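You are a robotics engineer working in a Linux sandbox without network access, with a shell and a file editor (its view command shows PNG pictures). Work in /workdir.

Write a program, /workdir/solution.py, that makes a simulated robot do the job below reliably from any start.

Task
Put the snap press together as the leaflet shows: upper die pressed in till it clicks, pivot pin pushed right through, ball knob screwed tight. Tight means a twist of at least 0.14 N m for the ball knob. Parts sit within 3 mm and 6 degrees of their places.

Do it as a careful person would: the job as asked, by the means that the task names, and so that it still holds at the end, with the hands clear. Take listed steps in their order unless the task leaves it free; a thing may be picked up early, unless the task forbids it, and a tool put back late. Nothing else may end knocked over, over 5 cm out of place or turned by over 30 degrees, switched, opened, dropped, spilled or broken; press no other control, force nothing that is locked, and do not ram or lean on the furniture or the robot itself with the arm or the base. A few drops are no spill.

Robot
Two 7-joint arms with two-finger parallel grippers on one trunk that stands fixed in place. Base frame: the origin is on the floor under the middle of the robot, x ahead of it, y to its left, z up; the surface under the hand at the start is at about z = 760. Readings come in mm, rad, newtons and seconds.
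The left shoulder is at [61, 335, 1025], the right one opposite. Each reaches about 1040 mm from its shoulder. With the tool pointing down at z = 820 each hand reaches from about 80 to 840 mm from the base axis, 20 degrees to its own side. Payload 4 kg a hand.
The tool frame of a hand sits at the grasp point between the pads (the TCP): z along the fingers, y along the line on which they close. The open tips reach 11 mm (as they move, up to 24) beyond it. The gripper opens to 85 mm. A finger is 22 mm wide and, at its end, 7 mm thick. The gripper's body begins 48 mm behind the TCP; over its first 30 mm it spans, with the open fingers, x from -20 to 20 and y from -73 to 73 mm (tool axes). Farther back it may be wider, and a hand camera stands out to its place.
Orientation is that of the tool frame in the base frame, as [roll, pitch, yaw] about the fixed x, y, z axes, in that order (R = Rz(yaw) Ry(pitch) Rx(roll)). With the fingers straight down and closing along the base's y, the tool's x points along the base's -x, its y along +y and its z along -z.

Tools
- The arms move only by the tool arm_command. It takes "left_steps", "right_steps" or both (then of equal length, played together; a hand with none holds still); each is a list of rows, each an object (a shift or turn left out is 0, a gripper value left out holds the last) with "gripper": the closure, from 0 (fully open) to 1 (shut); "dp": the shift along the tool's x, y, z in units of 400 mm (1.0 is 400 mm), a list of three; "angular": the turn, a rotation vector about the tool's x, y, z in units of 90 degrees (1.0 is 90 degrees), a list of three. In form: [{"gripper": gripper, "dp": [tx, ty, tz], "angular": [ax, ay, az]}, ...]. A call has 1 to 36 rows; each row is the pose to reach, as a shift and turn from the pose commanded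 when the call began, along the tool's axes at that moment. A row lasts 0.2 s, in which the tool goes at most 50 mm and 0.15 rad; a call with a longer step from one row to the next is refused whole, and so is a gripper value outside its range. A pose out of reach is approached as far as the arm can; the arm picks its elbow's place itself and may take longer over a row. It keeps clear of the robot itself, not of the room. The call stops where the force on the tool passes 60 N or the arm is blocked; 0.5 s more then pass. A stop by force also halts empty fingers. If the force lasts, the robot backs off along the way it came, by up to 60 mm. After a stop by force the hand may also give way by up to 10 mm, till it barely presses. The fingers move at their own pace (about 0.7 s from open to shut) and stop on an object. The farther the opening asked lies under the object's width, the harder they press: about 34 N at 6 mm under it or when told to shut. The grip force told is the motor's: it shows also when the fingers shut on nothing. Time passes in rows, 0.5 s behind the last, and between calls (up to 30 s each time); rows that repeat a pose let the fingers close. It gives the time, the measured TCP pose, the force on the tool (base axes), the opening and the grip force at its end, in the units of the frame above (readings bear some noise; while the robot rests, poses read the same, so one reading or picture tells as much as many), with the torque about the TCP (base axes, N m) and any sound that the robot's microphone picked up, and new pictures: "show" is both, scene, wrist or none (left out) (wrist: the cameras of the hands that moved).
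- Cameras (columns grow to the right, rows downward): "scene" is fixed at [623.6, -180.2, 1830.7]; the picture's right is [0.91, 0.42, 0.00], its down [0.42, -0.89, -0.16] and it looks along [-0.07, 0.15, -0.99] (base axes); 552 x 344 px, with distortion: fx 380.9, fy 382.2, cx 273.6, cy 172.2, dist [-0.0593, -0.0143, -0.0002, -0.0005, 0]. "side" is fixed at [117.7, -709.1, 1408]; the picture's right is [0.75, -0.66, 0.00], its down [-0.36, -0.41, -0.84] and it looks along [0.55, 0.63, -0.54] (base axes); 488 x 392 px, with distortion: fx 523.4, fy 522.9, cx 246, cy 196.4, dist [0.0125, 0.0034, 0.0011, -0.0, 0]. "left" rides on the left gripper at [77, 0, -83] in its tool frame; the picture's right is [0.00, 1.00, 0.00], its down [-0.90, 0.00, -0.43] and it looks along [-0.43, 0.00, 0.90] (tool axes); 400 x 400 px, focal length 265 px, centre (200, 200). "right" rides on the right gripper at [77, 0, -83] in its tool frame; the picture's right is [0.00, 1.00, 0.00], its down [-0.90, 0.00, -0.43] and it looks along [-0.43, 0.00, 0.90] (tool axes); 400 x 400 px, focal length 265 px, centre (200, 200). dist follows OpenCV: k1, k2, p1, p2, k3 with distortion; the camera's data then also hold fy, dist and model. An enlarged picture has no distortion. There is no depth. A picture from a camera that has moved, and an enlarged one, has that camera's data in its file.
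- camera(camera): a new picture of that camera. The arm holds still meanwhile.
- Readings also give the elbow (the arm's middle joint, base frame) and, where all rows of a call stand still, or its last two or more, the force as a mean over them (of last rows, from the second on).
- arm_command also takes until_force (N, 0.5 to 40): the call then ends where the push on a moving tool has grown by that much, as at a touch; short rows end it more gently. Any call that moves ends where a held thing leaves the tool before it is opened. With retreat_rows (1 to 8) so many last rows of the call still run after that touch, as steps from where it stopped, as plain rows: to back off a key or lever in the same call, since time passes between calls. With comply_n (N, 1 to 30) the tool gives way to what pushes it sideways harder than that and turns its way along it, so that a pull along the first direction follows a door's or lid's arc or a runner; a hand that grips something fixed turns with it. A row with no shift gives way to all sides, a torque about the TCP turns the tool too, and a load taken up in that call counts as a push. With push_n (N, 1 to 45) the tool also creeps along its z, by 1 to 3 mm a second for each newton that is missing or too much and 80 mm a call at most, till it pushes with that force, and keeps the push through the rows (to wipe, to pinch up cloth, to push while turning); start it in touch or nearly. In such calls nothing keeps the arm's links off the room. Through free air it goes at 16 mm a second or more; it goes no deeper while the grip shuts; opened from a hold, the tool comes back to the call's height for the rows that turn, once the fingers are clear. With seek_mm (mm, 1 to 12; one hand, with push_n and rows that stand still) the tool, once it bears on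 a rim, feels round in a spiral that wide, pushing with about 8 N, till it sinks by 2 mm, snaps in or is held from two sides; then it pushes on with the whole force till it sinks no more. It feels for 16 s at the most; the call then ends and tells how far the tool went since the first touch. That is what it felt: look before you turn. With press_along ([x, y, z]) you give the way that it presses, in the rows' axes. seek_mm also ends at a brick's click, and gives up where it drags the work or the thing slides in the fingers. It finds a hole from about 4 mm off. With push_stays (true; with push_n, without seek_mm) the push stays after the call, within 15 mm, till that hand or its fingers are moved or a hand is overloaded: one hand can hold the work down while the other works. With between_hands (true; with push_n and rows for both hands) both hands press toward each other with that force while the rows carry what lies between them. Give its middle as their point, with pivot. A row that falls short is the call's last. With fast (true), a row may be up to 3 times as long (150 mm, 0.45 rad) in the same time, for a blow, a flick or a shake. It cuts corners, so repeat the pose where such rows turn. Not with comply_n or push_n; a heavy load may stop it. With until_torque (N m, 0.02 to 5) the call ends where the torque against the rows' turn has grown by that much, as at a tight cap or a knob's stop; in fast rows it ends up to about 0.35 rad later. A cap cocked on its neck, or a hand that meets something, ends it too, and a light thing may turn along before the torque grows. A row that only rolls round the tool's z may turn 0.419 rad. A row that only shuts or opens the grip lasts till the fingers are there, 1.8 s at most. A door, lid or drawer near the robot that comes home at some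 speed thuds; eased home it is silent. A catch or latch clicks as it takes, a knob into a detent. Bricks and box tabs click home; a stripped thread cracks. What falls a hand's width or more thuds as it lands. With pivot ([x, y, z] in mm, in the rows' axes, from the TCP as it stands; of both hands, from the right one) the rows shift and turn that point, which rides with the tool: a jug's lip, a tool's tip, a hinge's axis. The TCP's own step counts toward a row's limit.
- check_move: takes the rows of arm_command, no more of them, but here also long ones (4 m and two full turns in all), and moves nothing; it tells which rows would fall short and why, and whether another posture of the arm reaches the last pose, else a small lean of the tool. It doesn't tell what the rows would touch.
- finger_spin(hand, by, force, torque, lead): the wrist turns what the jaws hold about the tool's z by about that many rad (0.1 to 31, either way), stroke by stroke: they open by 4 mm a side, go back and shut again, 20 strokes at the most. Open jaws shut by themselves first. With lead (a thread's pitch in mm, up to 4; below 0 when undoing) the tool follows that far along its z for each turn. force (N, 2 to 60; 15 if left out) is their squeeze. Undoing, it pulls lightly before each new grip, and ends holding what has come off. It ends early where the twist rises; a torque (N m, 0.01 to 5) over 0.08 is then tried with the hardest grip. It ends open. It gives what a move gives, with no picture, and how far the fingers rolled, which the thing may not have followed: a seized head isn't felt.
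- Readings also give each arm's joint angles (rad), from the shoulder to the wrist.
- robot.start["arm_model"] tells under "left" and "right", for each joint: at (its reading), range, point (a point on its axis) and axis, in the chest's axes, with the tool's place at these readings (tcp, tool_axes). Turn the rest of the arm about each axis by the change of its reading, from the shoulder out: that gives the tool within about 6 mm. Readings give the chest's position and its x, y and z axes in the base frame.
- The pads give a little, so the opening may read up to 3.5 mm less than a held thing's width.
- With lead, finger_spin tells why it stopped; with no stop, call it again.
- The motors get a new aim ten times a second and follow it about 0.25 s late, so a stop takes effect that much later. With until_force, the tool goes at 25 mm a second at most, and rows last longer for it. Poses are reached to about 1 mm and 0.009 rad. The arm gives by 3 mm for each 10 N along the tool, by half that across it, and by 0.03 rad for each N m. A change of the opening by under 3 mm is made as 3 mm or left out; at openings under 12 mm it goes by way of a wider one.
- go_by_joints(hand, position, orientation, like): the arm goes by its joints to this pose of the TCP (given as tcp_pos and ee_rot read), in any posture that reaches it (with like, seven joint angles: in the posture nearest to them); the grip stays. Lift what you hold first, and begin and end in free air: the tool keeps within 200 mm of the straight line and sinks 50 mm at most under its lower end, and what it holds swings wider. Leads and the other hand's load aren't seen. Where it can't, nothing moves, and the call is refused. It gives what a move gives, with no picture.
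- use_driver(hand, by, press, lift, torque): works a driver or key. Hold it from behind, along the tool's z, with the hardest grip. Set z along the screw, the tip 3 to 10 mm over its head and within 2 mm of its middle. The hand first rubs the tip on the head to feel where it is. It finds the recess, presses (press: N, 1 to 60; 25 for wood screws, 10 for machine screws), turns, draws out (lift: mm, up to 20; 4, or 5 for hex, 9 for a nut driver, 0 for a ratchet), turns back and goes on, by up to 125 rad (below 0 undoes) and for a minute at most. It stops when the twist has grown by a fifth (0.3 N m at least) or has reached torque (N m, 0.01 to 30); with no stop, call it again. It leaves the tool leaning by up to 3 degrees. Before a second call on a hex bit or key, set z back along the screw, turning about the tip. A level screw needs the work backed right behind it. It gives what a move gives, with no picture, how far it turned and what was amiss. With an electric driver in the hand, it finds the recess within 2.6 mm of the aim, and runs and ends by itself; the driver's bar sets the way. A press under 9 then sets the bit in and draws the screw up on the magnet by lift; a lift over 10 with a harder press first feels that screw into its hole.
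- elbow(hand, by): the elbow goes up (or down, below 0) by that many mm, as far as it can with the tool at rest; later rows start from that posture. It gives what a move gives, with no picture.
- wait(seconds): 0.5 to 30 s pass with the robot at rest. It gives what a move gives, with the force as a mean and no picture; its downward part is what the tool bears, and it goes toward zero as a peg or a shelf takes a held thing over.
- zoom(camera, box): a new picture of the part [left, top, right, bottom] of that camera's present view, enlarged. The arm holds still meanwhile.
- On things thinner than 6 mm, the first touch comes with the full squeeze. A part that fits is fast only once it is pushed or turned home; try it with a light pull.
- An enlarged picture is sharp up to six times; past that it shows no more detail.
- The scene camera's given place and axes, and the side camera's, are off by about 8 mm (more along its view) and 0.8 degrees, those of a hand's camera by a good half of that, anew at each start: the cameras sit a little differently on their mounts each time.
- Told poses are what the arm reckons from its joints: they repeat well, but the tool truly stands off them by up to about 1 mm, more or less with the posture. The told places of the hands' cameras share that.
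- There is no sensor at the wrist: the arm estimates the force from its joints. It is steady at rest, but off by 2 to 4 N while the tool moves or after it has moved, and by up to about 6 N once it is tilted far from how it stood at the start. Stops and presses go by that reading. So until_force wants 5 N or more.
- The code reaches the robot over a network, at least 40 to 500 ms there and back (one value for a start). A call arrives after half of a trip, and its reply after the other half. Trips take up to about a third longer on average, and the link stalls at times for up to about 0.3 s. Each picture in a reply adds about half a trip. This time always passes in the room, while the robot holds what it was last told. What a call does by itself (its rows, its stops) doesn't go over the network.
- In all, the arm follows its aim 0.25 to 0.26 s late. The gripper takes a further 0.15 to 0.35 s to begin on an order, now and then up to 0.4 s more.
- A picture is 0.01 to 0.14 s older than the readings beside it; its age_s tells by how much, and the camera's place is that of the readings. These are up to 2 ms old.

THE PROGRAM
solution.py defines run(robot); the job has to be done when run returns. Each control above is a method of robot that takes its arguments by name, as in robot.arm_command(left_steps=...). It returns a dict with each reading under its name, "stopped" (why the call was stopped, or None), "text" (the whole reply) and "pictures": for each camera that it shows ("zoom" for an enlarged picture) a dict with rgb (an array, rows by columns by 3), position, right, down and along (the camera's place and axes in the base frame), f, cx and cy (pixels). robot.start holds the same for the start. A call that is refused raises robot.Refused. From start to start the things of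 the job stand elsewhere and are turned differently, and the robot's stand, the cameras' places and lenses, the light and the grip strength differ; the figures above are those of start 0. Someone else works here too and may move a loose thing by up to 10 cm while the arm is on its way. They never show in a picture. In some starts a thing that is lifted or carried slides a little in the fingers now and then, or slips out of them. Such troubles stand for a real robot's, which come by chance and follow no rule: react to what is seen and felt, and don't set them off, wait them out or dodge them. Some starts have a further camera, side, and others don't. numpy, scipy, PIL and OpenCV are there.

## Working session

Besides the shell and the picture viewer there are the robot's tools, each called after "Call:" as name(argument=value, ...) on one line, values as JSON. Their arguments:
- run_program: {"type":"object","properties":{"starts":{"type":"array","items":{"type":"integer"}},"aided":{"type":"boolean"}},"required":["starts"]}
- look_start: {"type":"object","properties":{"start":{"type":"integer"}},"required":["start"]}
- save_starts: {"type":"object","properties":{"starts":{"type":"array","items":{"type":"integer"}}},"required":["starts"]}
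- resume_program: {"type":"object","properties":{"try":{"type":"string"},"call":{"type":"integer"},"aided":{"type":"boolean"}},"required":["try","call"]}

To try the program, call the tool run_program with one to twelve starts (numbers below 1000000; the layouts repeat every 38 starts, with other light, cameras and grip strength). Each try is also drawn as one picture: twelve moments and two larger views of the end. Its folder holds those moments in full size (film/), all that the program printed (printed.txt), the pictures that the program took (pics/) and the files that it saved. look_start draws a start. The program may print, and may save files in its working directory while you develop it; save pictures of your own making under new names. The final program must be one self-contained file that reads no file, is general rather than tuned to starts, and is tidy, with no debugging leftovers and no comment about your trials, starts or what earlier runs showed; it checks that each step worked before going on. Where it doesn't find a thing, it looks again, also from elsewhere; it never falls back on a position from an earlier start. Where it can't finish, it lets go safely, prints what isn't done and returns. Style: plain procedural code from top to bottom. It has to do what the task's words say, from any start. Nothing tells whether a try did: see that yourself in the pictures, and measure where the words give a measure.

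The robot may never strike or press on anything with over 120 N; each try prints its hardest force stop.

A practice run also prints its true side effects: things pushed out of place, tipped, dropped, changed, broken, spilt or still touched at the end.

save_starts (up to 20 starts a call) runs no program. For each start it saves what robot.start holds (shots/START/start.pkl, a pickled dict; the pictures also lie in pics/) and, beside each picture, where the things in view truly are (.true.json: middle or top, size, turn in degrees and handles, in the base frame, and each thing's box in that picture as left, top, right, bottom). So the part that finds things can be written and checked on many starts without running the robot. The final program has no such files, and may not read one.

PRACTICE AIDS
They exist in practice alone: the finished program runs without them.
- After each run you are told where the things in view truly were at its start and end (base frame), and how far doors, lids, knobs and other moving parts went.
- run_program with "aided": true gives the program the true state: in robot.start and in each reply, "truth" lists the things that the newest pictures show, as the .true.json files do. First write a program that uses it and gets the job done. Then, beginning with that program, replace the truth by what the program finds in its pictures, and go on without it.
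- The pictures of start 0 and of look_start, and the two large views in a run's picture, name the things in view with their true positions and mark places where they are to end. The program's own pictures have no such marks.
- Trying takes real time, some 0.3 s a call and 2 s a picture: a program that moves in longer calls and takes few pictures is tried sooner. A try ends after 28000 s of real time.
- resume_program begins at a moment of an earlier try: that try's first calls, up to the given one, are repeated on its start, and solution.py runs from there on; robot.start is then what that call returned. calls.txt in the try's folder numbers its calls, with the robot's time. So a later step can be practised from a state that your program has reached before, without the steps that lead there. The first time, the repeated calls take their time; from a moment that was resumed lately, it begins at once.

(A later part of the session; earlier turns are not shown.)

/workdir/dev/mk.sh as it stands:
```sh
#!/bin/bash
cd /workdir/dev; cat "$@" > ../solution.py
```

```bash
cd /workdir && cat dev/p2_arm.py
```

```text
# ---------------------------------------------------------------- the robot's body

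CAMERA = shift(77, 0, -83) @ turn("y", -25.45) @ turn("z", 90)
DOWN = turn("y", 180)
SWIVELS = np.radians([-40, -20, 0, 15, 30, 45, 60, 80])


def tip(width):
    """How far the fingertips reach beyond the TCP at this opening."""
    return np.sqrt(57 ** 2 - (width / 2 - 5.5) ** 2) - 33


def hand_balls(width):
    """The gripper as balls (x, y, z, radius) in the tool's axes."""
    y, z = width / 2, tip(width)
    knuckle, elbow = np.array([0, y + 23, z - 50]), np.array([0, 56 + width / 11, -66 - width / 4])
    finger = [(grid((-7.5, -2.5, 2.5, 7.5), y + 3.5, z - np.arange(3.5, 36, 5)), 3.5),
              (grid(0, y + 6.7, z - np.arange(11, 40, 6)), 7),
              (grid((-7, 7), y + np.array([7, 15, 23]), z - 46), 7.5),
              (np.linspace(knuckle, elbow, 4)[1:], 14)]
    finger += [(np.linspace((x, y + 7, z - 62), (x, 14, -76), 3), 8) for x in (-11.5, 11.5)]
    body = [(grid(0, (-22, 0, 22), (-69, -88)), 22), (circle(27, -112, 8), 14),
            (grid(0, 0, np.arange(-130, -260, -30)), 42), (grid(-42, (-5, 5), (-95, -112)), 17),
            (grid(82, (-4, 4), -99), 23), (grid(55, 0, -115), 12), (grid(60, (-30, 0, 30), -150), 25)]
    parts = finger + [(points * (1, -1, 1), radius) for points, radius in finger] + body
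    return np.vstack([np.c_[points, np.full(len(points), radius)] for points, radius in parts])


def part_balls(name, pose):
    """A part as small balls along the edges of its solids' boxes."""
    balls = []
    for piece in SHAPES[name]["solids"]:
        low, high = piece["low"], piece["high"]
        radius = min(high - low) / 2
        axes = [np.linspace(a + radius, b - radius, 1 + int((b - a - 1.5 * radius) // radius)) for a, b in zip(low, high)]
        centres = placed(pose, grid(*axes))
        balls.append(np.c_[centres, np.full(len(centres), radius * 1.2)])
    return np.vstack(balls)


def load_arm(model, chest):
    arm = {"at": np.array(model["at"]), "range": np.array(model["range"]), "axis": unit(np.array(model["axis"])),
           "point": np.array(model["point"]) + chest, "tool": shift(*(np.array(model["tcp"]) + chest))}
    arm["tool"][:3, :3] = Rotation.from_matrix(np.array(model["tool_axes"]).T).as_matrix()
    tool, points, axes = (value[0] for value in forward(arm, np.zeros(7)))
    arm.update(shoulder=points[1], lengths=np.diff(np.r_[points[[1, 3, 5], 2], tool[2, 3]]),
               signs=axes.sum(1).round(), upright=tool[:3, :3])
    return arm


def forward(arm, angles):
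    """Tool poses, and points and axes of the joints, for a stack of postures."""
    angles = np.atleast_2d(angles)
    pose = np.tile(np.eye(4), (len(angles), 1, 1))
    points, axes = [], []
    for point, axis, change in zip(arm["point"], arm["axis"], (angles - arm["at"]).T):
        points.append(pose[:, :3, :3] @ point + pose[:, :3, 3])
        axes.append(pose[:, :3, :3] @ axis)
        pose[:, :3, :3] = pose[:, :3, :3] @ Rotation.from_rotvec(change[:, None] * axis).as_matrix()
        pose[:, :3, 3] = points[-1] - pose[:, :3, :3] @ point
    return pose @ arm["tool"], np.stack(points, 1), np.stack(axes, 1)


def exact_posture(hand, pose, angles):
    """The posture next to the given one that puts the tool at the pose."""
    arm = arms[hand]
    for _ in range(12):
        tool, points, axes = (value[0] for value in forward(arm, angles))
        error = np.r_[(pose[:3, 3] - tool[:3, 3]) / 300, rotation_of(pose @ inv(tool))]
        rates = np.c_[np.cross(axes, tool[:3, 3] - points) / 300, axes]
        step = rates @ np.linalg.solve(rates.T @ rates + 1e-3 * np.eye(6), error)
        angles = np.clip(angles + step / max(1, 2 * abs(step).max()), *(arm["range"] + (0.04, -0.04)).T)
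    return angles


def ball_joint(rotation):
    """Both ways to make a rotation from turns about z, y and z."""
    first = np.arctan2(rotation[..., 1, 2], rotation[..., 0, 2])
    second = np.arccos(np.clip(rotation[..., 2, 2], -1, 1))
    third = np.arctan2(rotation[..., 2, 1], -rotation[..., 2, 0])
    other = [first - np.copysign(np.pi, first), -second, third - np.copysign(np.pi, third)]
    return np.stack([first, second, third], -1), np.stack(other, -1)


def all_postures(hand, poses):
    """For each pose: angles [..., swivel, branch, 7], elbows, wrist, and whether it is in reach."""
    arm = arms[hand]
    upper, fore, last = arm["lengths"]
    wrist = (poses[..., :3, 3] - last * poses[..., :3, 2])[..., None, :]
    span = norm(wrist - arm["shoulder"], axis=-1, keepdims=True)
    along = (wrist - arm["shoulder"]) / span
    sideways = unit(np.cross(UP, along))
    out = np.cos(SWIVELS)[:, None] * np.cross(along, sideways) + SIDE[hand] * np.sin(SWIVELS)[:, None] * sideways
    cosine = np.clip((upper ** 2 + span ** 2 - fore ** 2) / (2 * upper * span), -0.9999, 0.9999)
    u = cosine * along + np.sqrt(1 - cosine ** 2) * out
    elbow = arm["shoulder"] + upper * u
    v = unit(wrist - elbow)
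    hinge = np.cross(out, along)
    shoulders = ball_joint(np.stack([np.cross(hinge, u), hinge, u], -1))
    wrists = ball_joint(np.stack([np.cross(hinge, v), hinge, v], -2) @ (poses[..., None, :3, :3] @ arm["upright"].T))
    bend = np.radians(degrees_between(u, v))[..., None]
    angles = np.stack([np.concatenate([s, bend, w], -1) for s in shoulders for w in wrists], -2)
    return angles * arm["signs"], elbow, wrist, span[..., 0, 0] < upper + fore - 6


def arm_balls(hand, elbow, wrist):
    """Upper arm and forearm as balls, with some room to spare."""
    shoulder = arms[hand]["shoulder"]
    centres = [shoulder + (elbow - shoulder) * t for t in (0.4, 0.55, 0.7, 0.85)]
    centres += [elbow + (wrist - elbow) * t for t in (0, 0.2, 0.4, 0.6, 0.8, 1)]
    return np.stack(centres, -2), np.array([62.0] * 5 + [56.0] * 5)


def tool_balls(hand):
    """The gripper as it is now, with what it holds."""
    balls = hand_balls(opening(hand))
    return np.r_[balls, part_balls(*held[hand])] if hand in held else balls


def body_balls(hand, angles, balls):
    tools, points, _ = forward(arms[hand], angles)
    centres, radii = arm_balls(hand, points[:, 3], points[:, 5])
    return np.concatenate([centres, placed(tools, balls[:, :3])], 1), np.r_[radii, balls[:, 3]]


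def room_gap(centres, radii, obstacles, far=40.0):
    """The least gap between each set of balls and the table or the obstacles."""
    points = centres.reshape(-1, 3)
    radii = np.broadcast_to(radii, centres.shape[:-1]).ravel()
    gaps = np.minimum(points[:, 2] - TABLE - radii, far)
    for name, pose in obstacles.items():
        solids = SHAPES[name]["solids"]
        corners = placed(pose, np.vstack([grid(*zip(piece["low"], piece["high"])) for piece in solids]))
        near = np.flatnonzero(points[:, 2] - radii - far < corners[:, 2].max())
        near = near[np.maximum(corners.min(0) - points[near], points[near] - corners.max(0)).max(1) < radii[near] + far]
        local = placed(inv(pose), points[near])
        for piece in solids:
            close = np.maximum(piece["low"] - local, local - piece["high"]).max(1) - radii[near] < gaps[near]
            index = near[close]
            depth = (local[close] @ piece["normals"].T - piece["reach"]).max(1)
            gaps[index] = np.minimum(gaps[index], depth - radii[index])
    return gaps.reshape(centres.shape[:-1]).min(-1)


def ball_gap(centres, radii, others, far=40.0):
    """The least gap between each set of balls and some other balls (x, y, z, radius)."""
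    points = centres.reshape(-1, 3)
    radii = np.broadcast_to(radii, centres.shape[:-1]).ravel()
    gaps = np.full(len(points), far)
    for group in (others[others[:, 3] < 12], others[others[:, 3] >= 12]):
        if len(group):
            low, high = (group[:, :3] - group[:, 3:]).min(0), (group[:, :3] + group[:, 3:]).max(0)
            near = np.flatnonzero(np.maximum(low - points, points - high).max(1) < radii + far)
            gaps[near] = np.minimum(gaps[near], (cdist(points[near], group[:, :3]) - group[:, 3]).min(1) - radii[near])
    return gaps.reshape(centres.shape[:-1]).min(-1)


def robot_balls(hand, other_angles=None):
    """What this hand's arm must keep clear of: the trunk's post, both arms' feet and the other arm."""
    feet = [np.c_[grid(*arms[side]["shoulder"][:2], np.arange(780, 1050, 60)), np.full(5, 58)] for side in HANDS]
    post = np.c_[grid(0, 0, np.arange(780, 1700, 50)), np.full(19, 55)]
    other = OTHER[hand]
    centres, radii = body_balls(other, posture(other) if other_angles is None else other_angles, tool_balls(other))
    return np.vstack(feet + [post, np.c_[centres[0], radii]])


def best_postures(hand, paths, obstacles, others):
    """For each path of tool poses, its easiest first posture and that one's strain (inf if there is none)."""
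    angles, elbow, wrist, in_reach = all_postures(hand, paths)
    low, high = arms[hand]["range"].T
    margin = np.minimum(angles - low, high - angles).min(-1)
    centres, radii = arm_balls(hand, elbow, wrist)
    gap = np.minimum(room_gap(centres, radii, obstacles), ball_gap(centres, radii, others))[..., None]
    strain = (np.maximum(0, 0.5 - margin) * 4 + np.maximum(0, 0.6 - abs(angles[..., 5])) * 4
              + np.maximum(0, 0.75 - angles[..., 3]) * 4 + np.maximum(0, 30 - gap) / 30
              + 0.3 * abs(SWIVELS - 0.3)[:, None] + 0.3 * (angles[..., 1] < 0))
    strain[(margin < 0.12) | (gap < 0) | ~in_reach[..., None, None]] = np.inf
    jumps = abs(np.diff(angles, axis=1)).max(-1).max(1, initial=0)
    strain = np.where(jumps < 1.2, strain.max(1) + 0.5 * jumps, np.inf).reshape(len(paths), -1)
    first = angles[:, 0].reshape(len(paths), -1, 7)
    pick = (strain + 0.06 * abs(first - posture(hand)).sum(-1)).argmin(1)
    rows = np.arange(len(paths))
    return first[rows, pick], strain[rows, pick]


# ---------------------------------------------------------------- readings and moves

def call(control, **arguments):
    reply = getattr(link["robot"], control)(**arguments)
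    link.update({key: value for key, value in reply.items() if key.startswith(HANDS)})
    return reply


def tool(hand):
    pose = shift(*link[hand + "_tcp_pos"])
    pose[:3, :3] = Rotation.from_euler("xyz", link[hand + "_ee_rot"]).as_matrix()
    return pose


def posture(hand):
    return np.array(link[hand + "_joint angles"])


def opening(hand):
    return link[hand + "_opening"]


def force(hand):
    return np.array(link[hand + "_ft_force"])


def rows_to(hand, goal, step):
    """Rows for a straight move, of at most step mm each."""
    change = inv(tool(hand)) @ goal
    way, angle = change[:3, 3], rotation_of(change)
    count = int(np.clip(np.ceil(max(norm(way) / step, norm(angle) / 0.09)), 1, 36))
    return [{"dp": list(way * t / 400), "angular": list(angle * t * 2 / np.pi)} for t in np.arange(1, count + 1) / count]


def glide(hand, goal, step=20.0, **options):
    """Move the tool straight to the goal."""
    return call("arm_command", **{hand + "_steps": rows_to(hand, goal, step)}, **options)


def settle(hand, goal, step=20.0, within=0.35):
    """Move straight to the goal through free air, and correct till the tool is there."""
    for _ in range(5):
        if glide(hand, goal, step)["stopped"]:
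            return False
        if norm(tool(hand)[:3, 3] - goal[:3, 3]) < within and norm(rotation_of(inv(goal) @ tool(hand))) < 0.006:
            return True
    return norm(tool(hand)[:3, 3] - goal[:3, 3]) < within + 1.5


def set_jaws(hand, width):
    call("arm_command", **{hand + "_steps": [{"gripper": float(np.clip(1 - width / 85, 0, 1))}] * 2})
    return opening(hand)


def find_way(hand, start, goal, obstacles):
    """Postures from start to goal between which the arm can swing freely, or None."""
    balls, others = tool_balls(hand), robot_balls(hand)

    def gaps(angles):
        centres, radii = body_balls(hand, angles, balls)
        return np.minimum(room_gap(centres, radii, obstacles), ball_gap(centres, radii, others))

    ends = np.array([start, goal])
    end_gaps = gaps(ends)

    def free(angles):
        away = abs(angles[:, None] - ends).max(-1)
        return gaps(angles) >= np.minimum(24, (end_gaps - 2 + 40 * away).min(1))

    nodes = [start, goal]
    for angles, pose in zip(ends, forward(arms[hand], ends)[0]):
        nodes += [exact_posture(hand, raised(pose, up) @ shift(z=-back), angles)
                  for up, back in ((70, 0), (0, 70), (160, 30), (280, 0))]
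    nodes += list(start + chance.random((70, 1)) * (goal - start) + chance.normal(0, 0.45, (70, 7)))
    nodes = np.clip(nodes, *(arms[hand]["range"] + (0.1, -0.1)).T)
    nodes = np.r_[ends, nodes[2:][free(nodes[2:])]]
    weights = (1.5, 1.5, 1, 1, 0.6, 0.6, 0.3)
    lengths = cdist(nodes * weights, nodes * weights) + 0.1
    cleared = set()
    for _ in range(250):
        before = dijkstra(lengths, indices=1, return_predecessors=True)[1]
        if before[0] < 0:
            break
        way = [0]
        while way[-1] != 1:
            way.append(before[way[-1]])
        for a, b in zip(way, way[1:]):
            if (a, b) not in cleared:
                if not free(np.linspace(nodes[a], nodes[b], 3 + int(norm((nodes[a] - nodes[b]) * weights) / 0.04))).all():
                    lengths[a, b] = lengths[b, a] = 0
                    break
                cleared.add((a, b))
        else:
            return nodes[way]
    return None


def short_swings(hand, start, goal):
    """Ends of swings so short that the tool's way in each is nearly straight."""
    middle = (start + goal) / 2
    a, b, c = forward(arms[hand], [start, middle, goal])[0][:, :3, 3]
    if norm(b - (a + c) / 2) < 18 and abs(goal - start).max() < 1.6:
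        return [goal]
    return short_swings(hand, start, middle) + short_swings(hand, middle, goal)


def travel(hand, pose, angles):
    """Bring the tool to a pose in free air, in the given posture, round all that is in the way."""
    goal = exact_posture(hand, pose, angles)
    for _ in range(4):
        way = find_way(hand, posture(hand), goal, scene())
        if way is None:
            continue
        stops = [stop for a, b in zip(way, way[1:]) for stop in short_swings(hand, a, b)]
        poses = list(forward(arms[hand], stops)[0][:-1]) + [pose]
        try:
            for stop, there in zip(stops, poses):
                reply = call("go_by_joints", hand=hand, position=list(there[:3, 3]), like=list(stop),
                             orientation=list(Rotation.from_matrix(there[:3, :3]).as_euler("xyz")))
                if reply["stopped"]:
                    break
            else:
                return True
        except link["robot"].Refused:
            continue
    return False


def rate_paths(hand, paths, widths, obstacles, load=None, least=1.5, others=None):
    """Cost (inf if it can't be done) and first posture for each straight path of tool poses."""
    paths = np.array(paths)
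    others = robot_balls(hand) if others is None else others
    cost, angles = np.full(len(paths), np.inf), np.zeros((len(paths), 7))
    balls = np.vstack([hand_balls(width) for width in widths] + ([] if load is None else [load]))
    good = np.flatnonzero(all_postures(hand, paths)[3].all(1))
    gap = np.full(len(paths), np.inf)
    for k in reversed(range(paths.shape[1])):
        centres = placed(paths[good, k], balls[:, :3])
        gap[good] = np.minimum(gap[good], room_gap(centres, balls[:, 3], obstacles, least + 6))
        gap[good] = np.minimum(gap[good], ball_gap(centres, balls[:, 3], others, least + 6))
        good = good[gap[good] > least]
    if len(good):
        angles[good], strain = best_postures(hand, paths[good], obstacles, others)
        cost[good] = strain + np.maximum(0, 6 - gap[good]) / 3
    return cost, angles


def go_to_best(hand, poses, extra=0.0):
    """Travel to the easiest of these poses; gives its number, or None."""
    load = part_balls(*held[hand]) if hand in held else None
    cost, angles = rate_paths(hand, np.array(poses)[:, None], [opening(hand)], scene(), load, least=12)
    cost = cost + extra + 0.1 * abs(angles - posture(hand)).sum(1)
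    for best in np.argsort(cost)[:3]:
        if np.isfinite(cost[best]) and travel(hand, poses[best], angles[best]):
            return best
    return None


def wake(robot):
    link.update(robot.start, robot=robot)
    for hand in HANDS:
        arms[hand] = load_arm(robot.start["arm_model"][hand], np.array(robot.start["chest position"]))
    eyes.update({camera: np.eye(4) for camera in robot.start["pictures"]})
```

```bash
cd /workdir && cat dev/p3a_take.py dev/x0.py dev/xm.py dev/c1.py
```

```text
# ---------------------------------------------------------------- taking pictures

WORK_AREA = grid(np.arange(300, 851, 50), np.arange(-400, 401, 50), TABLE)


def told_pose(picture):
    pose = shift(*picture["position"])
    pose[:3, :3] = Rotation.from_matrix(np.array([picture[key] for key in ("right", "down", "along")]).T).as_matrix()
    return pose


def whole_robot():
    centres, radii = zip(*(body_balls(hand, posture(hand), hand_balls(opening(hand))) for hand in HANDS))
    return np.c_[np.concatenate(centres, 1)[0], np.concatenate(radii)]


def enlarged(camera, box):
    picture = call("zoom", camera=camera, box=[float(edge) for edge in box])["pictures"]["zoom"]
    return {"camera": camera, "told": told_pose(picture), "f": picture["f"], "rgb": picture["rgb"],
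            "centre": np.array([picture["cx"], picture["cy"]]), "robot": whole_robot()}


def eye_of(view):
    return view["told"] @ eyes[view["camera"]]


def pixels(view, points):
    local = placed(inv(eye_of(view)), points)
    return view["centre"] - 0.5 + view["f"] * local[..., :2] / np.maximum(local[..., 2:], 1)


def shoot(hand, points, margin):
    """A picture by the hand's camera that just takes in these points."""
    local = placed(inv(tool(hand) @ CAMERA @ eyes[hand]), points)
    spots = 200 + 265 * local[:, :2] / np.maximum(local[:, 2:], 1)
    half = np.clip(np.ptp(spots, axis=0).max() / 2 + 265 * margin / max(local[:, 2].mean(), 1), 34, 200)
    middle = np.clip((spots.min(0) + spots.max(0)) / 2, half, 400 - half)
    return enlarged(hand, np.r_[middle - half, middle + half])


def ball_shade(eye, points, balls):
    """For each point, how far the line to it from the eye stays off the balls."""
    rays, centres = points - eye, balls[:, :3] - eye
    lengths = norm(rays, axis=-1, keepdims=True)
    along = rays / lengths @ centres.T
    nearest = np.clip(along, 0, lengths)
    return (np.sqrt(np.maximum((centres ** 2).sum(1) - 2 * nearest * along + nearest ** 2, 0)) - balls[:, 3]).min(-1)


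def solid_shade(eye, points, piece, skip):
    """Whether a solid hides each point from the eye, not counting the last skip mm."""
    rays = unit(eye - points)
    room, closing = piece["reach"] - 0.15 - points @ piece["normals"].T, rays @ piece["normals"].T
    crossing = room / np.where(abs(closing) < 1e-9, 1e-9, closing)
    enter = np.where(closing <= -1e-9, crossing, skip).max(1)
    leave = np.where(closing > -1e-9, crossing, norm(eye - points, axis=1, keepdims=True)).min(1)
    return leave > enter


def hidden(eye, points, poses, skip):
    shaded = np.zeros(len(points), bool)
    for name, pose in poses.items():
        local, source = placed(inv(pose), points), placed(inv(pose), [eye])[0]
        for piece in SHAPES[name]["solids"]:
            ball = np.r_[(piece["low"] + piece["high"]) / 2, norm(piece["high"] - piece["low"]) / 2]
            near = np.flatnonzero(~shaded & (ball_shade(source, local, ball[None]) < 0))
            if len(near):
                shaded[near] = solid_shade(source, local[near], piece, skip)
    return shaded


def park(hand):
    """Take the hand out of the other's way and out of the scene camera's view."""
    eye = told_pose(link["pictures"]["scene"])[:3, 3]
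    spots = [shift(x, SIDE[hand] * y, z) @ turn("z", angle) @ DOWN
             for x, y, z in ((340, 480, 1100), (220, 600, 1050), (330, 650, 1020)) for angle in range(0, 360, 60)]
    angles = rate_paths(hand, np.array(spots)[:, None], [opening(hand)], scene())[1]
    centres, radii = body_balls(hand, angles, tool_balls(hand))
    shade = [np.mean(ball_shade(eye, WORK_AREA, np.c_[balls, radii]) < 10) for balls in centres]
    if min(norm(spot[:3, 3] - tool(hand)[:3, 3]) for spot in spots) > 20:
        go_to_best(hand, spots, 30 * np.array(shade))


def overview(zoom=3):
    """The scene camera's picture of the work area, put together from enlarged ones."""
    whole = call("camera", camera="scene")["pictures"]["scene"]
    height, width = whole["rgb"].shape[:2]
    size = (width * zoom, height * zoom)
    view = {"camera": "scene", "told": told_pose(whole), "f": whole["f"] * zoom, "robot": whole_robot(),
            "centre": np.array([whole["cx"], whole["cy"]]) * zoom}

    def lens(f, centre):
        return np.array([[f, 0, centre[0] - 0.5], [0, f, centre[1] - 0.5], [0, 0, 1]])

    wide = lens(whole["f"], (whole["cx"], whole["cy"]))
    wide[1, 1] = whole.get("fy", whole["f"])
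    maps = cv2.initUndistortRectifyMap(wide, np.array(whole.get("dist", np.zeros(5))), None,
                                       lens(view["f"], view["centre"]), size, cv2.CV_32FC1)
    rgb = cv2.remap(whole["rgb"], *maps, cv2.INTER_CUBIC).astype(np.float32)
    tiles = np.floor(pixels(view, WORK_AREA) / (width, height)).astype(int)
    for column, row in itertools.product(range(zoom), repeat=2):
        if (tiles == (column, row)).all(1).sum() > 2:
            part = enlarged("scene", np.array([column * width, row * height, (column + 1) * width, (row + 1) * height]) / zoom)
            warp = lens(view["f"], view["centre"]) @ (inv(view["told"]) @ part["told"])[:3, :3] @ inv(lens(part["f"], part["centre"]))
            sharp = cv2.warpPerspective(part["rgb"], warp, size, borderMode=cv2.BORDER_REPLICATE).astype(np.float32)
            inside = cv2.warpPerspective(np.ones((height, width), np.uint8), warp, size, flags=cv2.INTER_NEAREST) > 0
            rgb[inside] = sharp[inside] * np.median((rgb[inside] + 1) / (sharp[inside] + 1), axis=0)
    view["rgb"] = rgb.clip(0, 255).astype(np.uint8)
    return view


def go_and_look(hand, points, distances, slopes=(35, 50, 65, 80), unlike=(), prefer=None):
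    """Bring the hand's camera where it sees these points, from another side than the views in unlike."""
    points = np.asarray(points, float)
    middle = points.mean(0)
    cameras = np.array([shift(*middle) @ turn("z", side) @ turn("y", 90 + slope) @ turn("z", roll - 90) @ shift(z=-distance)
                        for side in range(0, 360, 20) for slope in slopes for distance in distances
                        for roll in (0, 90, 180, 270)])
    poses = cameras @ inv(CAMERA)
    poses = poses[all_postures(hand, poses)[3]]
    other = OTHER[hand]
    centres, radii = body_balls(other, posture(other), hand_balls(opening(other)))
    spots, index = np.unique((poses @ CAMERA)[:, :3, 3].round(1), axis=0, return_inverse=True)
    extra = np.zeros(len(spots))
    for k, eye in enumerate(spots):
        extra[k] = 6 * np.mean(hidden(eye, points, scene(), 25) | (ball_shade(eye, points, np.c_[centres[0], radii]) < 0))
        for view in unlike:
            apart = degrees_between(unit(middle - eye), unit(middle - eye_of(view)[:3, 3]))
            extra[k] += 4 * max(0, 1 - min(apart, 180 - apart) / 55)
        if prefer is not None:
            extra[k] += prefer(unit(middle - eye))
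    return len(poses) > 0 and go_to_best(hand, poses, extra[index.ravel()]) is not None


def corners(name, pose):
    return placed(pose, np.vstack([grid(*zip(piece["low"], piece["high"])) for piece in SHAPES[name]["solids"]]))

# ---- experiment helpers (aided)
import pickle, time
np.set_printoptions(precision=2, suppress=True, linewidth=170)
PICS = []
TRUTH = {}
NAMES = {"snap press frame": "frame", "lower die": "lower die", "return spring": "spring", "square ram": "ram", "press lever": "lever",
         "pivot pin": "pin", "upper die": "upper die", "ball knob": "knob", "die rack": "rack", "pin cradle": "cradle"}
_call = call
def call(control, **arguments):
    t = time.time()
    reply = _call(control, **arguments)
    for th in reply.get("truth") or []: TRUTH[th["name"]] = th
    link["n"] = link.get("n", 0) + 1
    if reply["stopped"] and "as much as was asked" not in reply["stopped"]: print("   [%d] stopped:" % link["n"], control, reply["stopped"])
    extra = [l for l in reply["text"].split("\n") if not l.startswith(("left_", "right_", "time_s", "chest", "truth", "stop", "left joints", "right joints")) and len(l) < 400 and l.strip()]
    if extra and control not in ("zoom", "camera") and link.get("talk"): print("   [%d]" % link["n"], control, extra)
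    return reply
def true_pose(th):
    n = NAMES[th["name"]]; c = th["centre"]; P = shift(c[0], c[1], th["foot_top_z"][0]) @ turn("z", th["yaw"])
    if n == "frame": P = P @ shift(x=-30)
    if n == "lever": P = P @ shift(87.5, 0, 11)
    if n == "pin": P = shift(*c) @ turn("z", th["yaw"]) @ turn("x", 90) @ shift(z=13)
    return P
def from_truth(robot):
    for th in robot.start["truth"]:
        TRUTH[th["name"]] = th
        if th["name"] in NAMES: things[NAMES[th["name"]]] = true_pose(th)
def show_truth(*names):
    call("camera", camera="scene")
    if "side" in eyes: call("camera", camera="side")
    for k, th in TRUTH.items():
        if any(n in k for n in names): print("   truth", k, th["centre"], th["yaw"], th["tilt"], th["foot_top_z"])
def snap(camera, P, half):
    pic = link["robot"].start["pictures"].get(camera) or call("camera", camera=camera)["pictures"][camera]
    if camera in HANDS: C = tool(camera) @ CAMERA
    else:
        C = shift(*pic["position"]); C[:3, :3] = np.array([pic["right"], pic["down"], pic["along"]]).T
    q = placed(inv(C), [P])[0]; H, W = pic["rgb"].shape[:2]
    u, v = np.array([pic["cx"], pic["cy"]]) + pic["f"] * q[:2] / q[2]; w = min(max(W / 12, pic["f"] * half / q[2]), W / 2); h = w * H / W
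    u = np.clip(u, w, W - w); v = np.clip(v, h, H - h)
    p = call("zoom", camera=camera, box=[float(u - w), float(v - h), float(u + w), float(v + h)])["pictures"]["zoom"]
    p["camera"] = camera; p["tools"] = {h: tool(h) for h in HANDS}; p["open"] = {h: opening(h) for h in HANDS}
    PICS.append(p); pickle.dump(PICS, open("pics.pkl", "wb"))
    return p
def slanted(az, el, h, d):
    return shift(z=h) @ turn("z", az) @ turn("y", 90 + el) @ turn("z", 180) @ shift(z=-d)
def best_path(hand, paths, widths, obstacles, load=None, least=1.5):
    t = time.time()
    cost, angles = rate_paths(hand, paths, widths, obstacles, load, least)
    i = int(np.argmin(cost)); print("   plan", hand, np.isfinite(cost).sum(), "of", len(cost), "best", i, cost[i], "t %.1f" % (time.time() - t))
    assert np.isfinite(cost[i])
    return paths[i], angles[i]
def rest(hand, s=1.0):
    r = call("wait", seconds=s); return force(hand)
def refresh(hand, name):
    call("camera", camera="scene"); call("camera", camera=hand)
    th = [t for k, t in TRUTH.items() if NAMES.get(k) == name][0]; P = true_pose(th)
    moved = norm(P[:3, 3] - things[name][:3, 3]) > 3
    things[name] = P
    return moved
def pick(hand, name, grasps, width, wide, up=50, back=50, without=()):
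    for _ in range(3):
        paths = [[things[name] @ g @ shift(z=-back), things[name] @ g @ shift(z=-back / 2), things[name] @ g] for g in grasps]
        path, q = best_path(hand, paths, [wide, width], scene([name, *without]))
        set_jaws(hand, wide)
        t = time.time(); print("   travel", travel(hand, path[0], q), "t %.1f" % (time.time() - t))
        if not refresh(hand, name): break
    settle(hand, path[-1])
    print("   grip", name, set_jaws(hand, 0), link[hand + "_finger_force"], force(hand))
    held[hand] = (name, inv(tool(hand)) @ things.pop(name))
    f0 = rest(hand); settle(hand, raised(tool(hand), up), within=2); print("   lifted", opening(hand), f0, rest(hand))
def out(s, d):
    v = s[:3, 2] * (1, 1, 0); return shift(*(-unit(v) * d)) @ s
def probe(hand, goal, f=8, step=1.5):
    r = glide(hand, goal, step, until_force=f)
    print("   probe left", (inv(things["frame"]) @ goal)[:3, 3] - (inv(things["frame"]) @ tool(hand))[:3, 3], "F", force(hand), "touch" if r["stopped"] else "")
    return r

ARM0 = {'left': {'at': [0.20996, 0.35011, -0.45832, 1.28823, 0.15219, 1.53729, 2.49268], 'range': [[-3.05433, 3.05433], [-2.19911, 2.19911], [-3.05433, 3.05433], [0.03491, 2.53073], [-3.05433, 3.05433], [-2.04204, 2.04204], [-3.05433, 3.05433]], 'point': [[60.0, 330.0, -128.4], [61.1, 335.3, 0.0], [133.0, 326.5, 197.6], [199.8, 306.4, 396.2], [362.0, 175.4, 390.2], [446.2, 111.3, 386.6], [446.1, 111.1, 219.2]], 'axis': [[0.0, 0.0, -1.0], [0.2084, 0.978, 0.0], [0.3355, -0.0715, 0.9393], [0.5933, 0.7905, -0.1517], [0.7962, -0.604, -0.0336], [0.6044, 0.7967, -0.0002], [-0.0002, -0.0001, -1.0]], 'slides': [False, False, False, False, False, False, False], 'tcp': [446.1, 111.1, 77.1], 'tool_axes': [[-1.0, 0.0002, 0.0002], [0.0002, 1.0, -0.0001], [-0.0002, -0.0001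, -1.0]]}, 'right': {'at': [-0.66532, 0.46949, -1.50622, 1.53362, 0.47002, 1.57411, 2.30855], 'range': [[-3.05433, 3.05433], [-2.19911, 2.19911], [-3.05433, 3.05433], [0.03491, 2.53073], [-3.05433, 3.05433], [-2.04204, 2.04204], [-3.05433, 3.05433]], 'point': [[60.0, -330.0, -128.4], [56.7, -334.2, 0.0], [127.6, -398.0, 187.6], [198.3, -452.9, 378.1], [334.6, -295.1, 381.8], [405.8, -216.8, 382.3], [406.0, -216.7, 214.8]], 'axis': [[0.0, 0.0, 1.0], [0.6173, 0.7867, 0.0], [-0.3559, 0.2793, -0.8918], [-0.6604, 0.6001, 0.4515], [-0.674, -0.7387, -0.0041], [-0.7387, 0.6741, -0.0015], [-0.0016, 0.0005, 1.0]], 'slides': [False, False, False, False, False, False, False], 'tcp': [406.2, -216.8, 72.8], 'tool_axes': [[-1.0, 0.0019, -0.0016], [0.0019, 1.0, -0.0005], [0.0016, -0.0005, -1.0]]}}
CHEST0 = [-0.1, 0.1, 1024.7]
SIDE0 = {'position': [117.7, -709.1, 1408.0], 'right': [0.7517, -0.6595, 0.0], 'down': [-0.3587, -0.4089, -0.8391], 'along': [0.5534, 0.6308, -0.5439], 'f': 523.4, 'cx': 246.0, 'cy': 196.4, 'fy': 522.9, 'dist': [0.0125, 0.0034, 0.0011, -0.0, 0.0], 'age_s': 0.027}
def resume(robot, **cams):
    robot.start.setdefault("arm_model", ARM0); robot.start.setdefault("chest position", CHEST0)
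    robot.start["pictures"] = {}
    wake(robot)
    for c in ("scene", "side"):
        robot.start["pictures"][c] = call("camera", camera=c)["pictures"][c]; eyes[c] = np.eye(4)
    robot.start["truth"] = list(TRUTH.values()); from_truth(robot)
    things["leaflet"] = shift(910, -50, TABLE) @ turn("z", -108)
    things["frame"] = shift(651.2, -190.9, TABLE) @ turn("z", 125.85)
    link["talk"] = 1
def seek(hand, way, push, mm):
    r = call("arm_command", **{hand + "_steps": [{"dp": [0, 0, 0]}] * 3}, push_n=push, seek_mm=mm, press_along=list(tool(hand)[:3, :3].T @ np.array(way, float)))
    print("   seek ->", (inv(things["frame"]) @ tool(hand))[:3, 3], force(hand)); return r
def push(hand, way, n, rows=8, **kw):
    r = call("arm_command", **{hand + "_steps": [{"dp": [0, 0, 0]}] * rows}, push_n=n, press_along=list(tool(hand)[:3, :3].T @ np.array(way, float)), **kw)
    print("   push", hand, n, [((inv(things["frame"]) @ tool(h))[:3, 3], force(h)) for h in HANDS]); return r
def run(robot):
    wake(robot); from_truth(robot); V = {}
    T = []
    _c = globals()["call"]
    def timed(control, **a):
        q0 = {h: posture(h) for h in HANDS}; t0 = link.get("t", 0); r = _c(control, **a); link["t"] = r["time_s"]
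        if control == "go_by_joints": T.append((q0[a["hand"]], posture(a["hand"]), np.array(a["like"]), r["time_s"] - t0))
        return r
    globals()["call"] = timed
    for h in HANDS: park(h)
    V["scene"] = overview()
    def update():
        for th in TRUTH.values():
            if th["name"] in NAMES: things[NAMES[th["name"]]] = true_pose(th)
            if "leaflet" in th["name"]: things["leaflet"] = shift(*th["centre"][:2], TABLE) @ turn("z", th["yaw"])
    update()
    if "leaflet" not in things:
        y = TRUTH["die rack"]["yaw"]; things["leaflet"] = shift(*things["rack"][:2, 3], TABLE) @ turn("z", y) @ shift(35, 230, 0); print("leaflet guessed")
    V["truth0"] = dict(TRUTH)
    for h in HANDS:
        vs = []
        for k in range(3):
            t = time.time(); pts = corners("frame", things["frame"])
            ok = go_and_look(h, pts[::5], (300, 380), unlike=vs)
            if ok: vs.append(shoot(h, pts, 5))
            print(h, k, ok, tool(h)[:3, 3], "%.1f" % (time.time() - t))
        V["frame", h] = vs
        for name in ("lower die", "ram", "upper die", "spring", "knob", "lever", "pin"):
            if (things[name][1, 3] > 0) == (h == "left"):
                pts = corners(name, things[name]); t = time.time()
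                ok = go_and_look(h, pts, (230, 300), slopes=(50, 65, 80))
                if ok: V[name] = shoot(h, pts, 30); V[name]["truth"] = dict(TRUTH)
                print(h, name, ok, "%.1f" % (time.time() - t))
        park(h)
    V["timing"] = T; V["truth"] = dict(TRUTH)
    pickle.dump(V, open("views.pkl", "wb"))
```

```bash
cd /workdir && sed -i 's/link\["t"\] = r\["time_s"\]/link["t"] = r.get("time_s", t0)/' dev/c1.py && dev/mk.sh p1_shapes.py p2_arm.py p3a_take.py x0.py c1.py && cat dev/meas.py && python3 - <<'E'
import json
print(json.dumps(json.load(open('shots/0/pics/000_scene.true.json')),indent=0)[:3000])
E
ls shots/0 shots/0/pics; nproc; free -g
```

```text
import numpy as np, cv2, pickle
from scipy.spatial import ConvexHull
from scipy.spatial.transform import Rotation as Rot
from scipy.optimize import least_squares
from scipy.ndimage import map_coordinates
from rect import tile
def Rz(a): return Rot.from_euler('z',a,degrees=True).as_matrix()
def circle(r,z,n=40):
    a=np.arange(n)*2*np.pi/n; return np.stack([r*np.cos(a),r*np.sin(a),np.full(n,float(z))],1)
def lathe(*prof,n=40): return np.vstack([circle(r,z,n) for r,z in prof])
def slab(poly,r,z0,z1,f):
    """convex polygon core (already inset), corner radius r, edge fillet f, along z"""
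    a=np.radians([0,30,60,90]); prof=[(r-f+f*np.cos(t),z) for t in a for z in (z1-f+f*np.sin(t),z0+f-f*np.sin(t))]
    return (np.c_[np.array(poly,float),np.zeros(len(poly))][:,None]+lathe(*prof,n=24)[None]).reshape(-1,3)
def rect(x0,x1,y0,y1,r): return [(x0+r,y0+r),(x1-r,y0+r),(x1-r,y1-r),(x0+r,y1-r)]
def xz(p): return p[:,[0,2,1]]
def build(solids,curves):
    V=np.vstack(list(solids)+[c for c,n in curves]); k=np.cumsum([0]+[len(s) for s in solids]+[len(c) for c,n in curves])
    return V,k
def samples(model,C,Rc,K,step=6,shape=(400,400)):
    solids,curves=model; V,k=build(solids,curves)
    q=(V-C)@Rc; uv=K[1:]+K[0]*q[:,:2]/q[:,2:]
    I=[];J=[];O=[];hulls=[]
    for s in range(len(solids)):
        h=k[s]+cv2.convexHull(uv[k[s]:k[s+1]].astype(np.float32),returnPoints=False)[:,0]; hulls.append(h)
    loops=hulls+[np.arange(k[len(solids)+i],k[len(solids)+i+1]) for i in range(len(curves))]
    out=[]
    for o,h in enumerate(loops):
        if o>=len(solids):
            c,n=curves[o-len(solids)]; d=C-c[0]
            if np.dot(n,d)<0.15*np.linalg.norm(d): continue
        j=np.roll(h,-1); L=np.linalg.norm(uv[j]-uv[h],axis=1); cum=np.r_[0,np.cumsum(L)]
        s=np.arange(step/2,cum[-1],step); e=np.searchsorted(cum,s)-1; t=(s-cum[e])/L[e]
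        a,b=h[e],j[e]; t3=t*q[a,2]/(t*q[a,2]+(1-t)*q[b,2])
        p=uv[a]+t[:,None]*(uv[b]-uv[a]); T=(uv[b]-uv[a])/L[e][:,None]; N=np.c_[T[:,1],-T[:,0]]
        ok=(p>6).all(1)&(p<np.array(shape[::-1])-6).all(1)
        P=V[a]+t3[:,None]*(V[b]-V[a])
        for s2,sol in enumerate(solids):
            if s2==o or not ok.any(): continue
            if o<len(solids):
                poly=uv[hulls[s2]].astype(np.float32)
                ins=np.array([cv2.pointPolygonTest(poly,tuple(map(float,x)),True)>-2 if kk else False for x,kk in zip(p,ok)])
                ok&=~ins
            else:
                E=ConvexHull(sol).equations; D=C-P; D/=np.linalg.norm(D,axis=1)[:,None]
                num=-(P@E[:,:3].T+E[:,3]+0.15); den=D@E[:,:3].T
                with np.errstate(all='ignore'): tt=num/den
                tin=np.where(den<0,tt,-1e9).max(1); tout=np.where(den>0,tt,1e9).min(1)
                ok&=~((tout>np.maximum(tin,1.5)))
        out.append(np.c_[a,b,t3,p,N,np.full(len(a),o)][ok])
    return np.vstack(out)
def edges(img,p,N,rng):
    s=np.arange(-rng-1,rng+1.01,0.5); T=np.c_[-N[:,1],N[:,0]]
    prof=0
    for w in (-1.5,0,1.5):
        xy=(p[:,None]+s[None,:,None]*N[:,None]+w*T[:,None]-0.5).astype(np.float32)
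        prof=prof+cv2.remap(img,xy[...,0],xy[...,1],cv2.INTER_CUBIC,borderMode=cv2.BORDER_REPLICATE)/3
    g=np.linalg.norm(prof[:,2:]-prof[:,:-2],axis=2); s=s[1:-1]
    pk=(g[:,1:-1]>=g[:,2:])&(g[:,1:-1]>=g[:,:-2])
    sc=pk*g[:,1:-1]*np.exp(-0.5*(s[1:-1]/(0.7*rng))**2); i=sc.argmax(1)+1; r=np.arange(len(p))
    a,b,c=g[r,i-1],g[r,i],g[r,i+1]
    return s[i]+0.5*np.clip((a-c)/(2*(a-2*b+c)-1e-9),-1,1), b*pk[r,i-1]
def cam(pic,he):
    R=np.array([pic['right'],pic['down'],pic['along']]).T; R=Rot.from_matrix(R).as_matrix()
    return np.array(pic['position'])+R@he[:3], R@Rot.from_rotvec(np.array(he[3:])/300).as_matrix()
def solve(pics,modelf,posef,camf,D,free,ranges,prior={},verbose=True):
    """D dict of scalars. ranges in mm"""
    D=dict(D); D0=dict(D); imgs=[cv2.GaussianBlur(np.sqrt(p['rgb'].astype(np.float32)/255)*255,(0,0),0.7) for p in pics]
    def local(i,D):
        C,Rc=camf(i,D); o,R=posef(D); return R.T@(C-o),R.T@Rc
    Ks=[np.array([p['f'],p['cx'],p['cy']]) for p in pics]
    for rng in ranges:
        m=modelf(D); obs=[]
        for i,p in enumerate(pics):
            C,Rc=local(i,D); S=samples(m,C,Rc,Ks[i],shape=p['rgb'].shape[:2])
            mmpx=np.linalg.norm(C-np.vstack(m[0]).mean(0))/p['f']
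            if len(S)==0: obs.append(None); continue
            d,g=edges(imgs[i],S[:,3:5],S[:,5:7],np.ceil(max(2,rng/mmpx)))
            obs.append((S,S[:,3:5]+d[:,None]*S[:,5:7],np.minimum(g/8,1)*(g>2),mmpx))
        def res(x,raw=False):
            E=dict(D); E.update(zip(free,x)); V,k=build(*modelf(E)); out=[]
            for i,o in enumerate(obs):
                if o is None: continue
                S,e,w,mmpx=o; C,Rc=local(i,E); a,b=S[:,0].astype(int),S[:,1].astype(int)
                q=(V[a]+S[:,2:3]*(V[b]-V[a])-C)@Rc; uv=Ks[i][1:]+Ks[i][0]*q[:,:2]/q[:,2:]
                out.append(((uv-e)*S[:,5:7]).sum(1)*mmpx*w)
            if raw: return out
            return np.concatenate(out+[[(E[k]-D0[k])*prior.get(k,0.05) for k in free]])
        x=np.array([D[k] for k in free],float)
        for _ in range(2):
            r=res(x); Jm=np.stack([(res(x+np.eye(len(x))[k]*0.01)-r)/0.01 for k in range(len(x))],1); dx=np.zeros(len(x))
            for __ in range(8):
                rr=r+Jm@dx; w=1/(1+(rr/max(0.12,rng*0.25))**2); w[-len(x):]=1
                dx=-np.linalg.solve(Jm.T@(Jm*w[:,None]),Jm.T@(w*r))
            x=x+dx
        D.update(zip(free,x))
    if verbose: print('med',[round(float(np.median(np.abs(r))),2) for r in res(x,True)])
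    ims=[]
    for i,p in enumerate(pics):
        im=(255*(p['rgb'][...,::-1]/255.)**0.7).astype(np.uint8).copy(); C,Rc=local(i,D)
        for s in samples(modelf(D),C,Rc,Ks[i],shape=p['rgb'].shape[:2]): im[int(s[4]),int(s[3])]=(255,0,255)
        ims.append(im if p['down'][2]<0 else im[::-1,::-1])
    return D,ims
def frame(D):
    g=type('G',(),D)
    sq=np.array([[-1,-1,0],[1,-1,0],[1,1,0],[-1,1,0.]])*g.sq+[0,0,g.hz1]; up=(0,0,1)
    solids=[slab(rect(g.bx0,g.bx1,-g.by,g.by,g.br),g.br,g.bz0,g.bz,g.bf),
      lathe((g.ar0,g.bz),(g.ar1,g.az)),
      slab(rect(-g.hw,g.hw,-g.hw,g.hw,g.hr),g.hr,g.hz0,g.hz1,g.hf),
      lathe((g.rr,g.hz1),(g.rr,g.rz-0.5),(g.rr-0.5,g.rz)),
      xz(slab([(19,g.m0),(75,g.m1),(75,g.m2),(19,g.m3)],3,-g.cy,g.cy,3)),
      xz(slab([(g.c0,22),(g.c1,22),(g.c2,g.cz-3),(g.c3,g.cz-3),(g.c4,160)],3,-g.cy,g.cy,3)),
      xz(slab(rect(g.kx0,g.kx1,g.cz,g.kz,g.kr),g.kr,g.ky0,g.ky1,g.kf)),xz(slab(rect(g.kx0,g.kx1,g.cz,g.kz,g.kr),g.kr,-g.ky1,-g.ky0,g.kf))]
    curves=[(circle(g.ah,g.az),up),(circle(g.ar1-0.3,g.az),up),(sq,up),(circle(g.ri,g.rz),up),
       (xz(circle(g.ph,g.ky1)+[g.px,g.pz,0]),(0,1,0)),(xz(circle(g.ph,-g.ky1)+[g.px,g.pz,0]),(0,-1,0))]
    return solids,curves
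FD=dict(bx0=-75,bx1=135,by=50,br=22,bz0=1,bz=22,bf=5,ar0=20.5,ar1=16.5,az=40,hw=20,hr=6,hz0=110,hz1=152,hf=2,rr=20.5,rz=156,ri=17,sq=8.4,ah=4.7,
  m0=115,m1=110,m2=154,m3=148,cy=16,c0=76,c1=127,c2=113,c3=68,c4=62,cz=197,kx0=68,kx1=116,kz=223,kr=4,ky0=6.6,ky1=16,kf=1.5,px=88,pz=208,ph=4.3)
{
"time_s": 0.0,
"things": [
{
"name": "snap press frame",
"centre": [
634.0,
-166.0,
872.0
],
"size": [
210.0,
100.0,
223.0
],
"yaw": 126.0,
"tilt": 0,
"foot_top_z": [
760.0,
983.0
],
"box": [
253,
186,
301,
266
]
},
{
"name": "lower die",
"centre": [
656.0,
89.0,
775.0
],
"size": [
24.0,
24.0,
31.0
],
"yaw": 101.0,
"tilt": 0,
"foot_top_z": [
760.0,
791.0
],
"box": [
317,
141,
326,
150
]
},
{
"name": "return spring",
"centre": [
482.0,
-17.0,
776.0
],
"size": [
31.0,
31.0,
32.0
],
"yaw": -118.0,
"tilt": 0,
"foot_top_z": [
760.0,
792.0
],
"box": [
243,
148,
255,
161
]
},
{
"name": "square ram",
"centre": [
718.0,
97.0,
812.0
],
"size": [
33.0,
33.0,
93.0
],
"yaw": -108.0,
"tilt": 180,
"foot_top_z": [
766.0,
859.0
],
"box": [
339,
140,
354,
156
]
},
{
"name": "press lever",
"centre": [
468.0,
-221.0,
785.0
],
"size": [
214.0,
18.0,
34.0
],
"yaw": -88.0,
"tilt": 0,
"foot_top_z": [
768.0,
802.0
],
"box": [
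194,
182,
231,
256
]
},
{
"name": "pivot pin",
"centre": [
651.0,
-334.0,
778.0
],
"size": [
18.0,
18.0,
50.0
],
"yaw": -131.0,
"tilt": 90,
"foot_top_z": [
767.0,
788.0
],
"box": [
248,
276,
261,
294
]
},
{
"name": "upper die",
"centre": [
579.0,
84.0,
772.0
],
"size": [
22.0,
22.0,
25.0
],
"yaw": -133.0,
"tilt": 180,
"foot_top_z": [
760.0,
785.0
],
"box": [
292,
133,
300,
142
]
},
{
"name": "ball knob",
"centre": [
690.0,
11.0,
804.0
],
"size": [
36.0,
36.0,
37.0
],
"yaw": -108.0,
"tilt": 0,
"foot_top_z": [
786.0,
823.0
],
"box": [
315,
168,
329,
181
]
},
{
"name": "lever rest",
"centre": [
469.0,
-238.0,
768.0
],
"size": [
150.0,
70.0,
16.0
],
"yaw": -88.0,
"tilt": 0,
"foot_top_z": [
760.0,
776.0
],
"box": [
188,
195,
234,
255
]
},
{
"name": "die rack",
"centre": [
704.0,
54.0,
779.0
],
"size": [
140.0,
56.0,
38.0
],
"yaw": -108.0,
"tilt": 0,
"foot_top_z": [
760.0,
798.0
],
"box": [
307,
140,
355,
189
]
},
{
"name": "pin cradle",
"centre": [
657.0,
-340.0,
769.0
],
"size": [
40.0,
40.0,
19.0
],
"yaw": -131.0,
"tilt": 0,
"foot_top_z": [
760.0,
779.0
],
"box": [
247,
278,
267,
299
]
}
]
}
shots/0:
pics
start.pkl

shots/0/pics:
000_left.json
000_left.png
000_left.true.json
000_right.json
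000_right.png
000_right.true.json
000_scene.json
000_scene.png
000_scene.true.json
000_side.json
000_side.png
000_side.true.json
2
               total        used        free      shared  buff/cache   available
Mem:               3           0           3           0           0           3
Swap:              0           0           0
```

Call:
run_program(starts=[39,42], aided=true)

```text
start 39: the program ran to its end; ended at 85 s after 60 calls; force stops 0; side effects: none; picture: runs/023_start39/film.png
truly, at the start (base frame, mm): snap press frame middle [573.0, 75.0, 872.0], turned -40.0 degrees; lower die middle [541.0, 294.0, 786.0], turned -57.0 degrees; return spring middle [482.0, 198.0, 776.0], turned 164.0 degrees; square ram middle [516.0, 332.0, 812.0], turned -57.0 degrees; press lever middle [618.0, -180.0, 785.0], turned -51.0 degrees; pivot pin middle [775.0, -4.0, 778.0], turned -73.0 degrees; upper die middle [420.0, 130.0, 772.0], turned -81.0 degrees; ball knob middle [566.0, 256.0, 804.0], turned -57.0 degrees; die rack middle [541.0, 294.0, 779.0], turned -57.0 degrees; lever rest middle [659.0, -172.0, 768.0], turned -40.0 degrees
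truly, at the end (base frame, mm): snap press frame middle [573.0, 75.0, 872.0], turned -40.0 degrees; lower die middle [541.0, 294.0, 786.0], turned -57.0 degrees; return spring middle [482.0, 198.0, 776.0], turned 164.0 degrees; square ram middle [516.0, 332.0, 812.0], turned -57.0 degrees; press lever middle [618.0, -180.0, 785.0], turned -51.0 degrees; pivot pin middle [775.0, -4.0, 778.0], turned -73.0 degrees; upper die middle [420.0, 130.0, 772.0], turned -81.0 degrees; ball knob middle [566.0, 256.0, 804.0], turned -57.0 degrees
left 0 True [ 487.2   28.4 1043.1] 6.2
left 1 True [ 645.4  162.9 1121.2] 4.7
left 2 True [ 449.1  109.1 1012.5] 5.7
left lower die True 2.1
left ram True 1.7
left upper die True 3.5
left spring True 1.8
left knob True 2.2
right 0 True [ 375.7   62.3 1058. ] 6.8
right 1 True [ 554.2  -81.9 1106.1] 6.0
right 2 True [ 537.2 -176.4 1002.9] 3.4
right lever True 2.3
right pin True 2.0

start 42: the program crashed; ended at 19 s after 17 calls; force stops 0; side effects: none; picture: runs/023_start42/film.png
truly, at the start (base frame, mm): snap press frame middle [630.0, -120.0, 872.0], turned -84.0 degrees; lower die middle [745.0, 110.0, 786.0], turned -85.0 degrees; return spring middle [582.0, 198.0, 776.0], turned 115.0 degrees; square ram middle [741.0, 154.0, 812.0], turned -85.0 degrees; press lever middle [447.0, -150.0, 768.0], turned 62.0 degrees; pivot pin middle [630.0, -308.0, 778.0], turned -121.0 degrees; upper die middle [667.0, 183.0, 772.0], turned -86.0 degrees; ball knob middle [749.0, 65.0, 804.0], turned -85.0 degrees; lever rest middle [473.0, -272.0, 768.0], turned -108.0 degrees; pin cradle middle [637.0, -313.0, 769.0], turned -121.0 degrees
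truly, at the end (base frame, mm): snap press frame middle [630.0, -120.0, 872.0], turned -84.0 degrees; lower die middle [745.0, 110.0, 786.0], turned -85.0 degrees; return spring middle [582.0, 198.0, 776.0], turned 115.0 degrees; square ram middle [741.0, 154.0, 812.0], turned -85.0 degrees; press lever middle [447.0, -150.0, 768.0], turned 62.0 degrees; pivot pin middle [630.0, -308.0, 778.0], turned -121.0 degrees; upper die middle [667.0, 183.0, 772.0], turned -86.0 degrees; ball knob middle [749.0, 65.0, 804.0], turned -85.0 degrees; interfacing sheet middle [662.0, -763.0, 760.0], its own corners [[808.0, -989.0, 760.0], [905.0, -662.0, 760.0], [522.0, -545.0, 760.0], [425.0, -872.0, 761.0]], 100% lying open
Traceback (most recent call last):
  File "solution.py", line 766, in run
    y = TRUTH["die rack"]["yaw"]; things["leaflet"] = shift(*things["rack"][:2, 3], TABLE) @ turn("z", y) @ shift(35, 230, 0); print("leaflet guessed")
        ~~~~~^^^^^^^^^^^^
KeyError: 'die rack'
```

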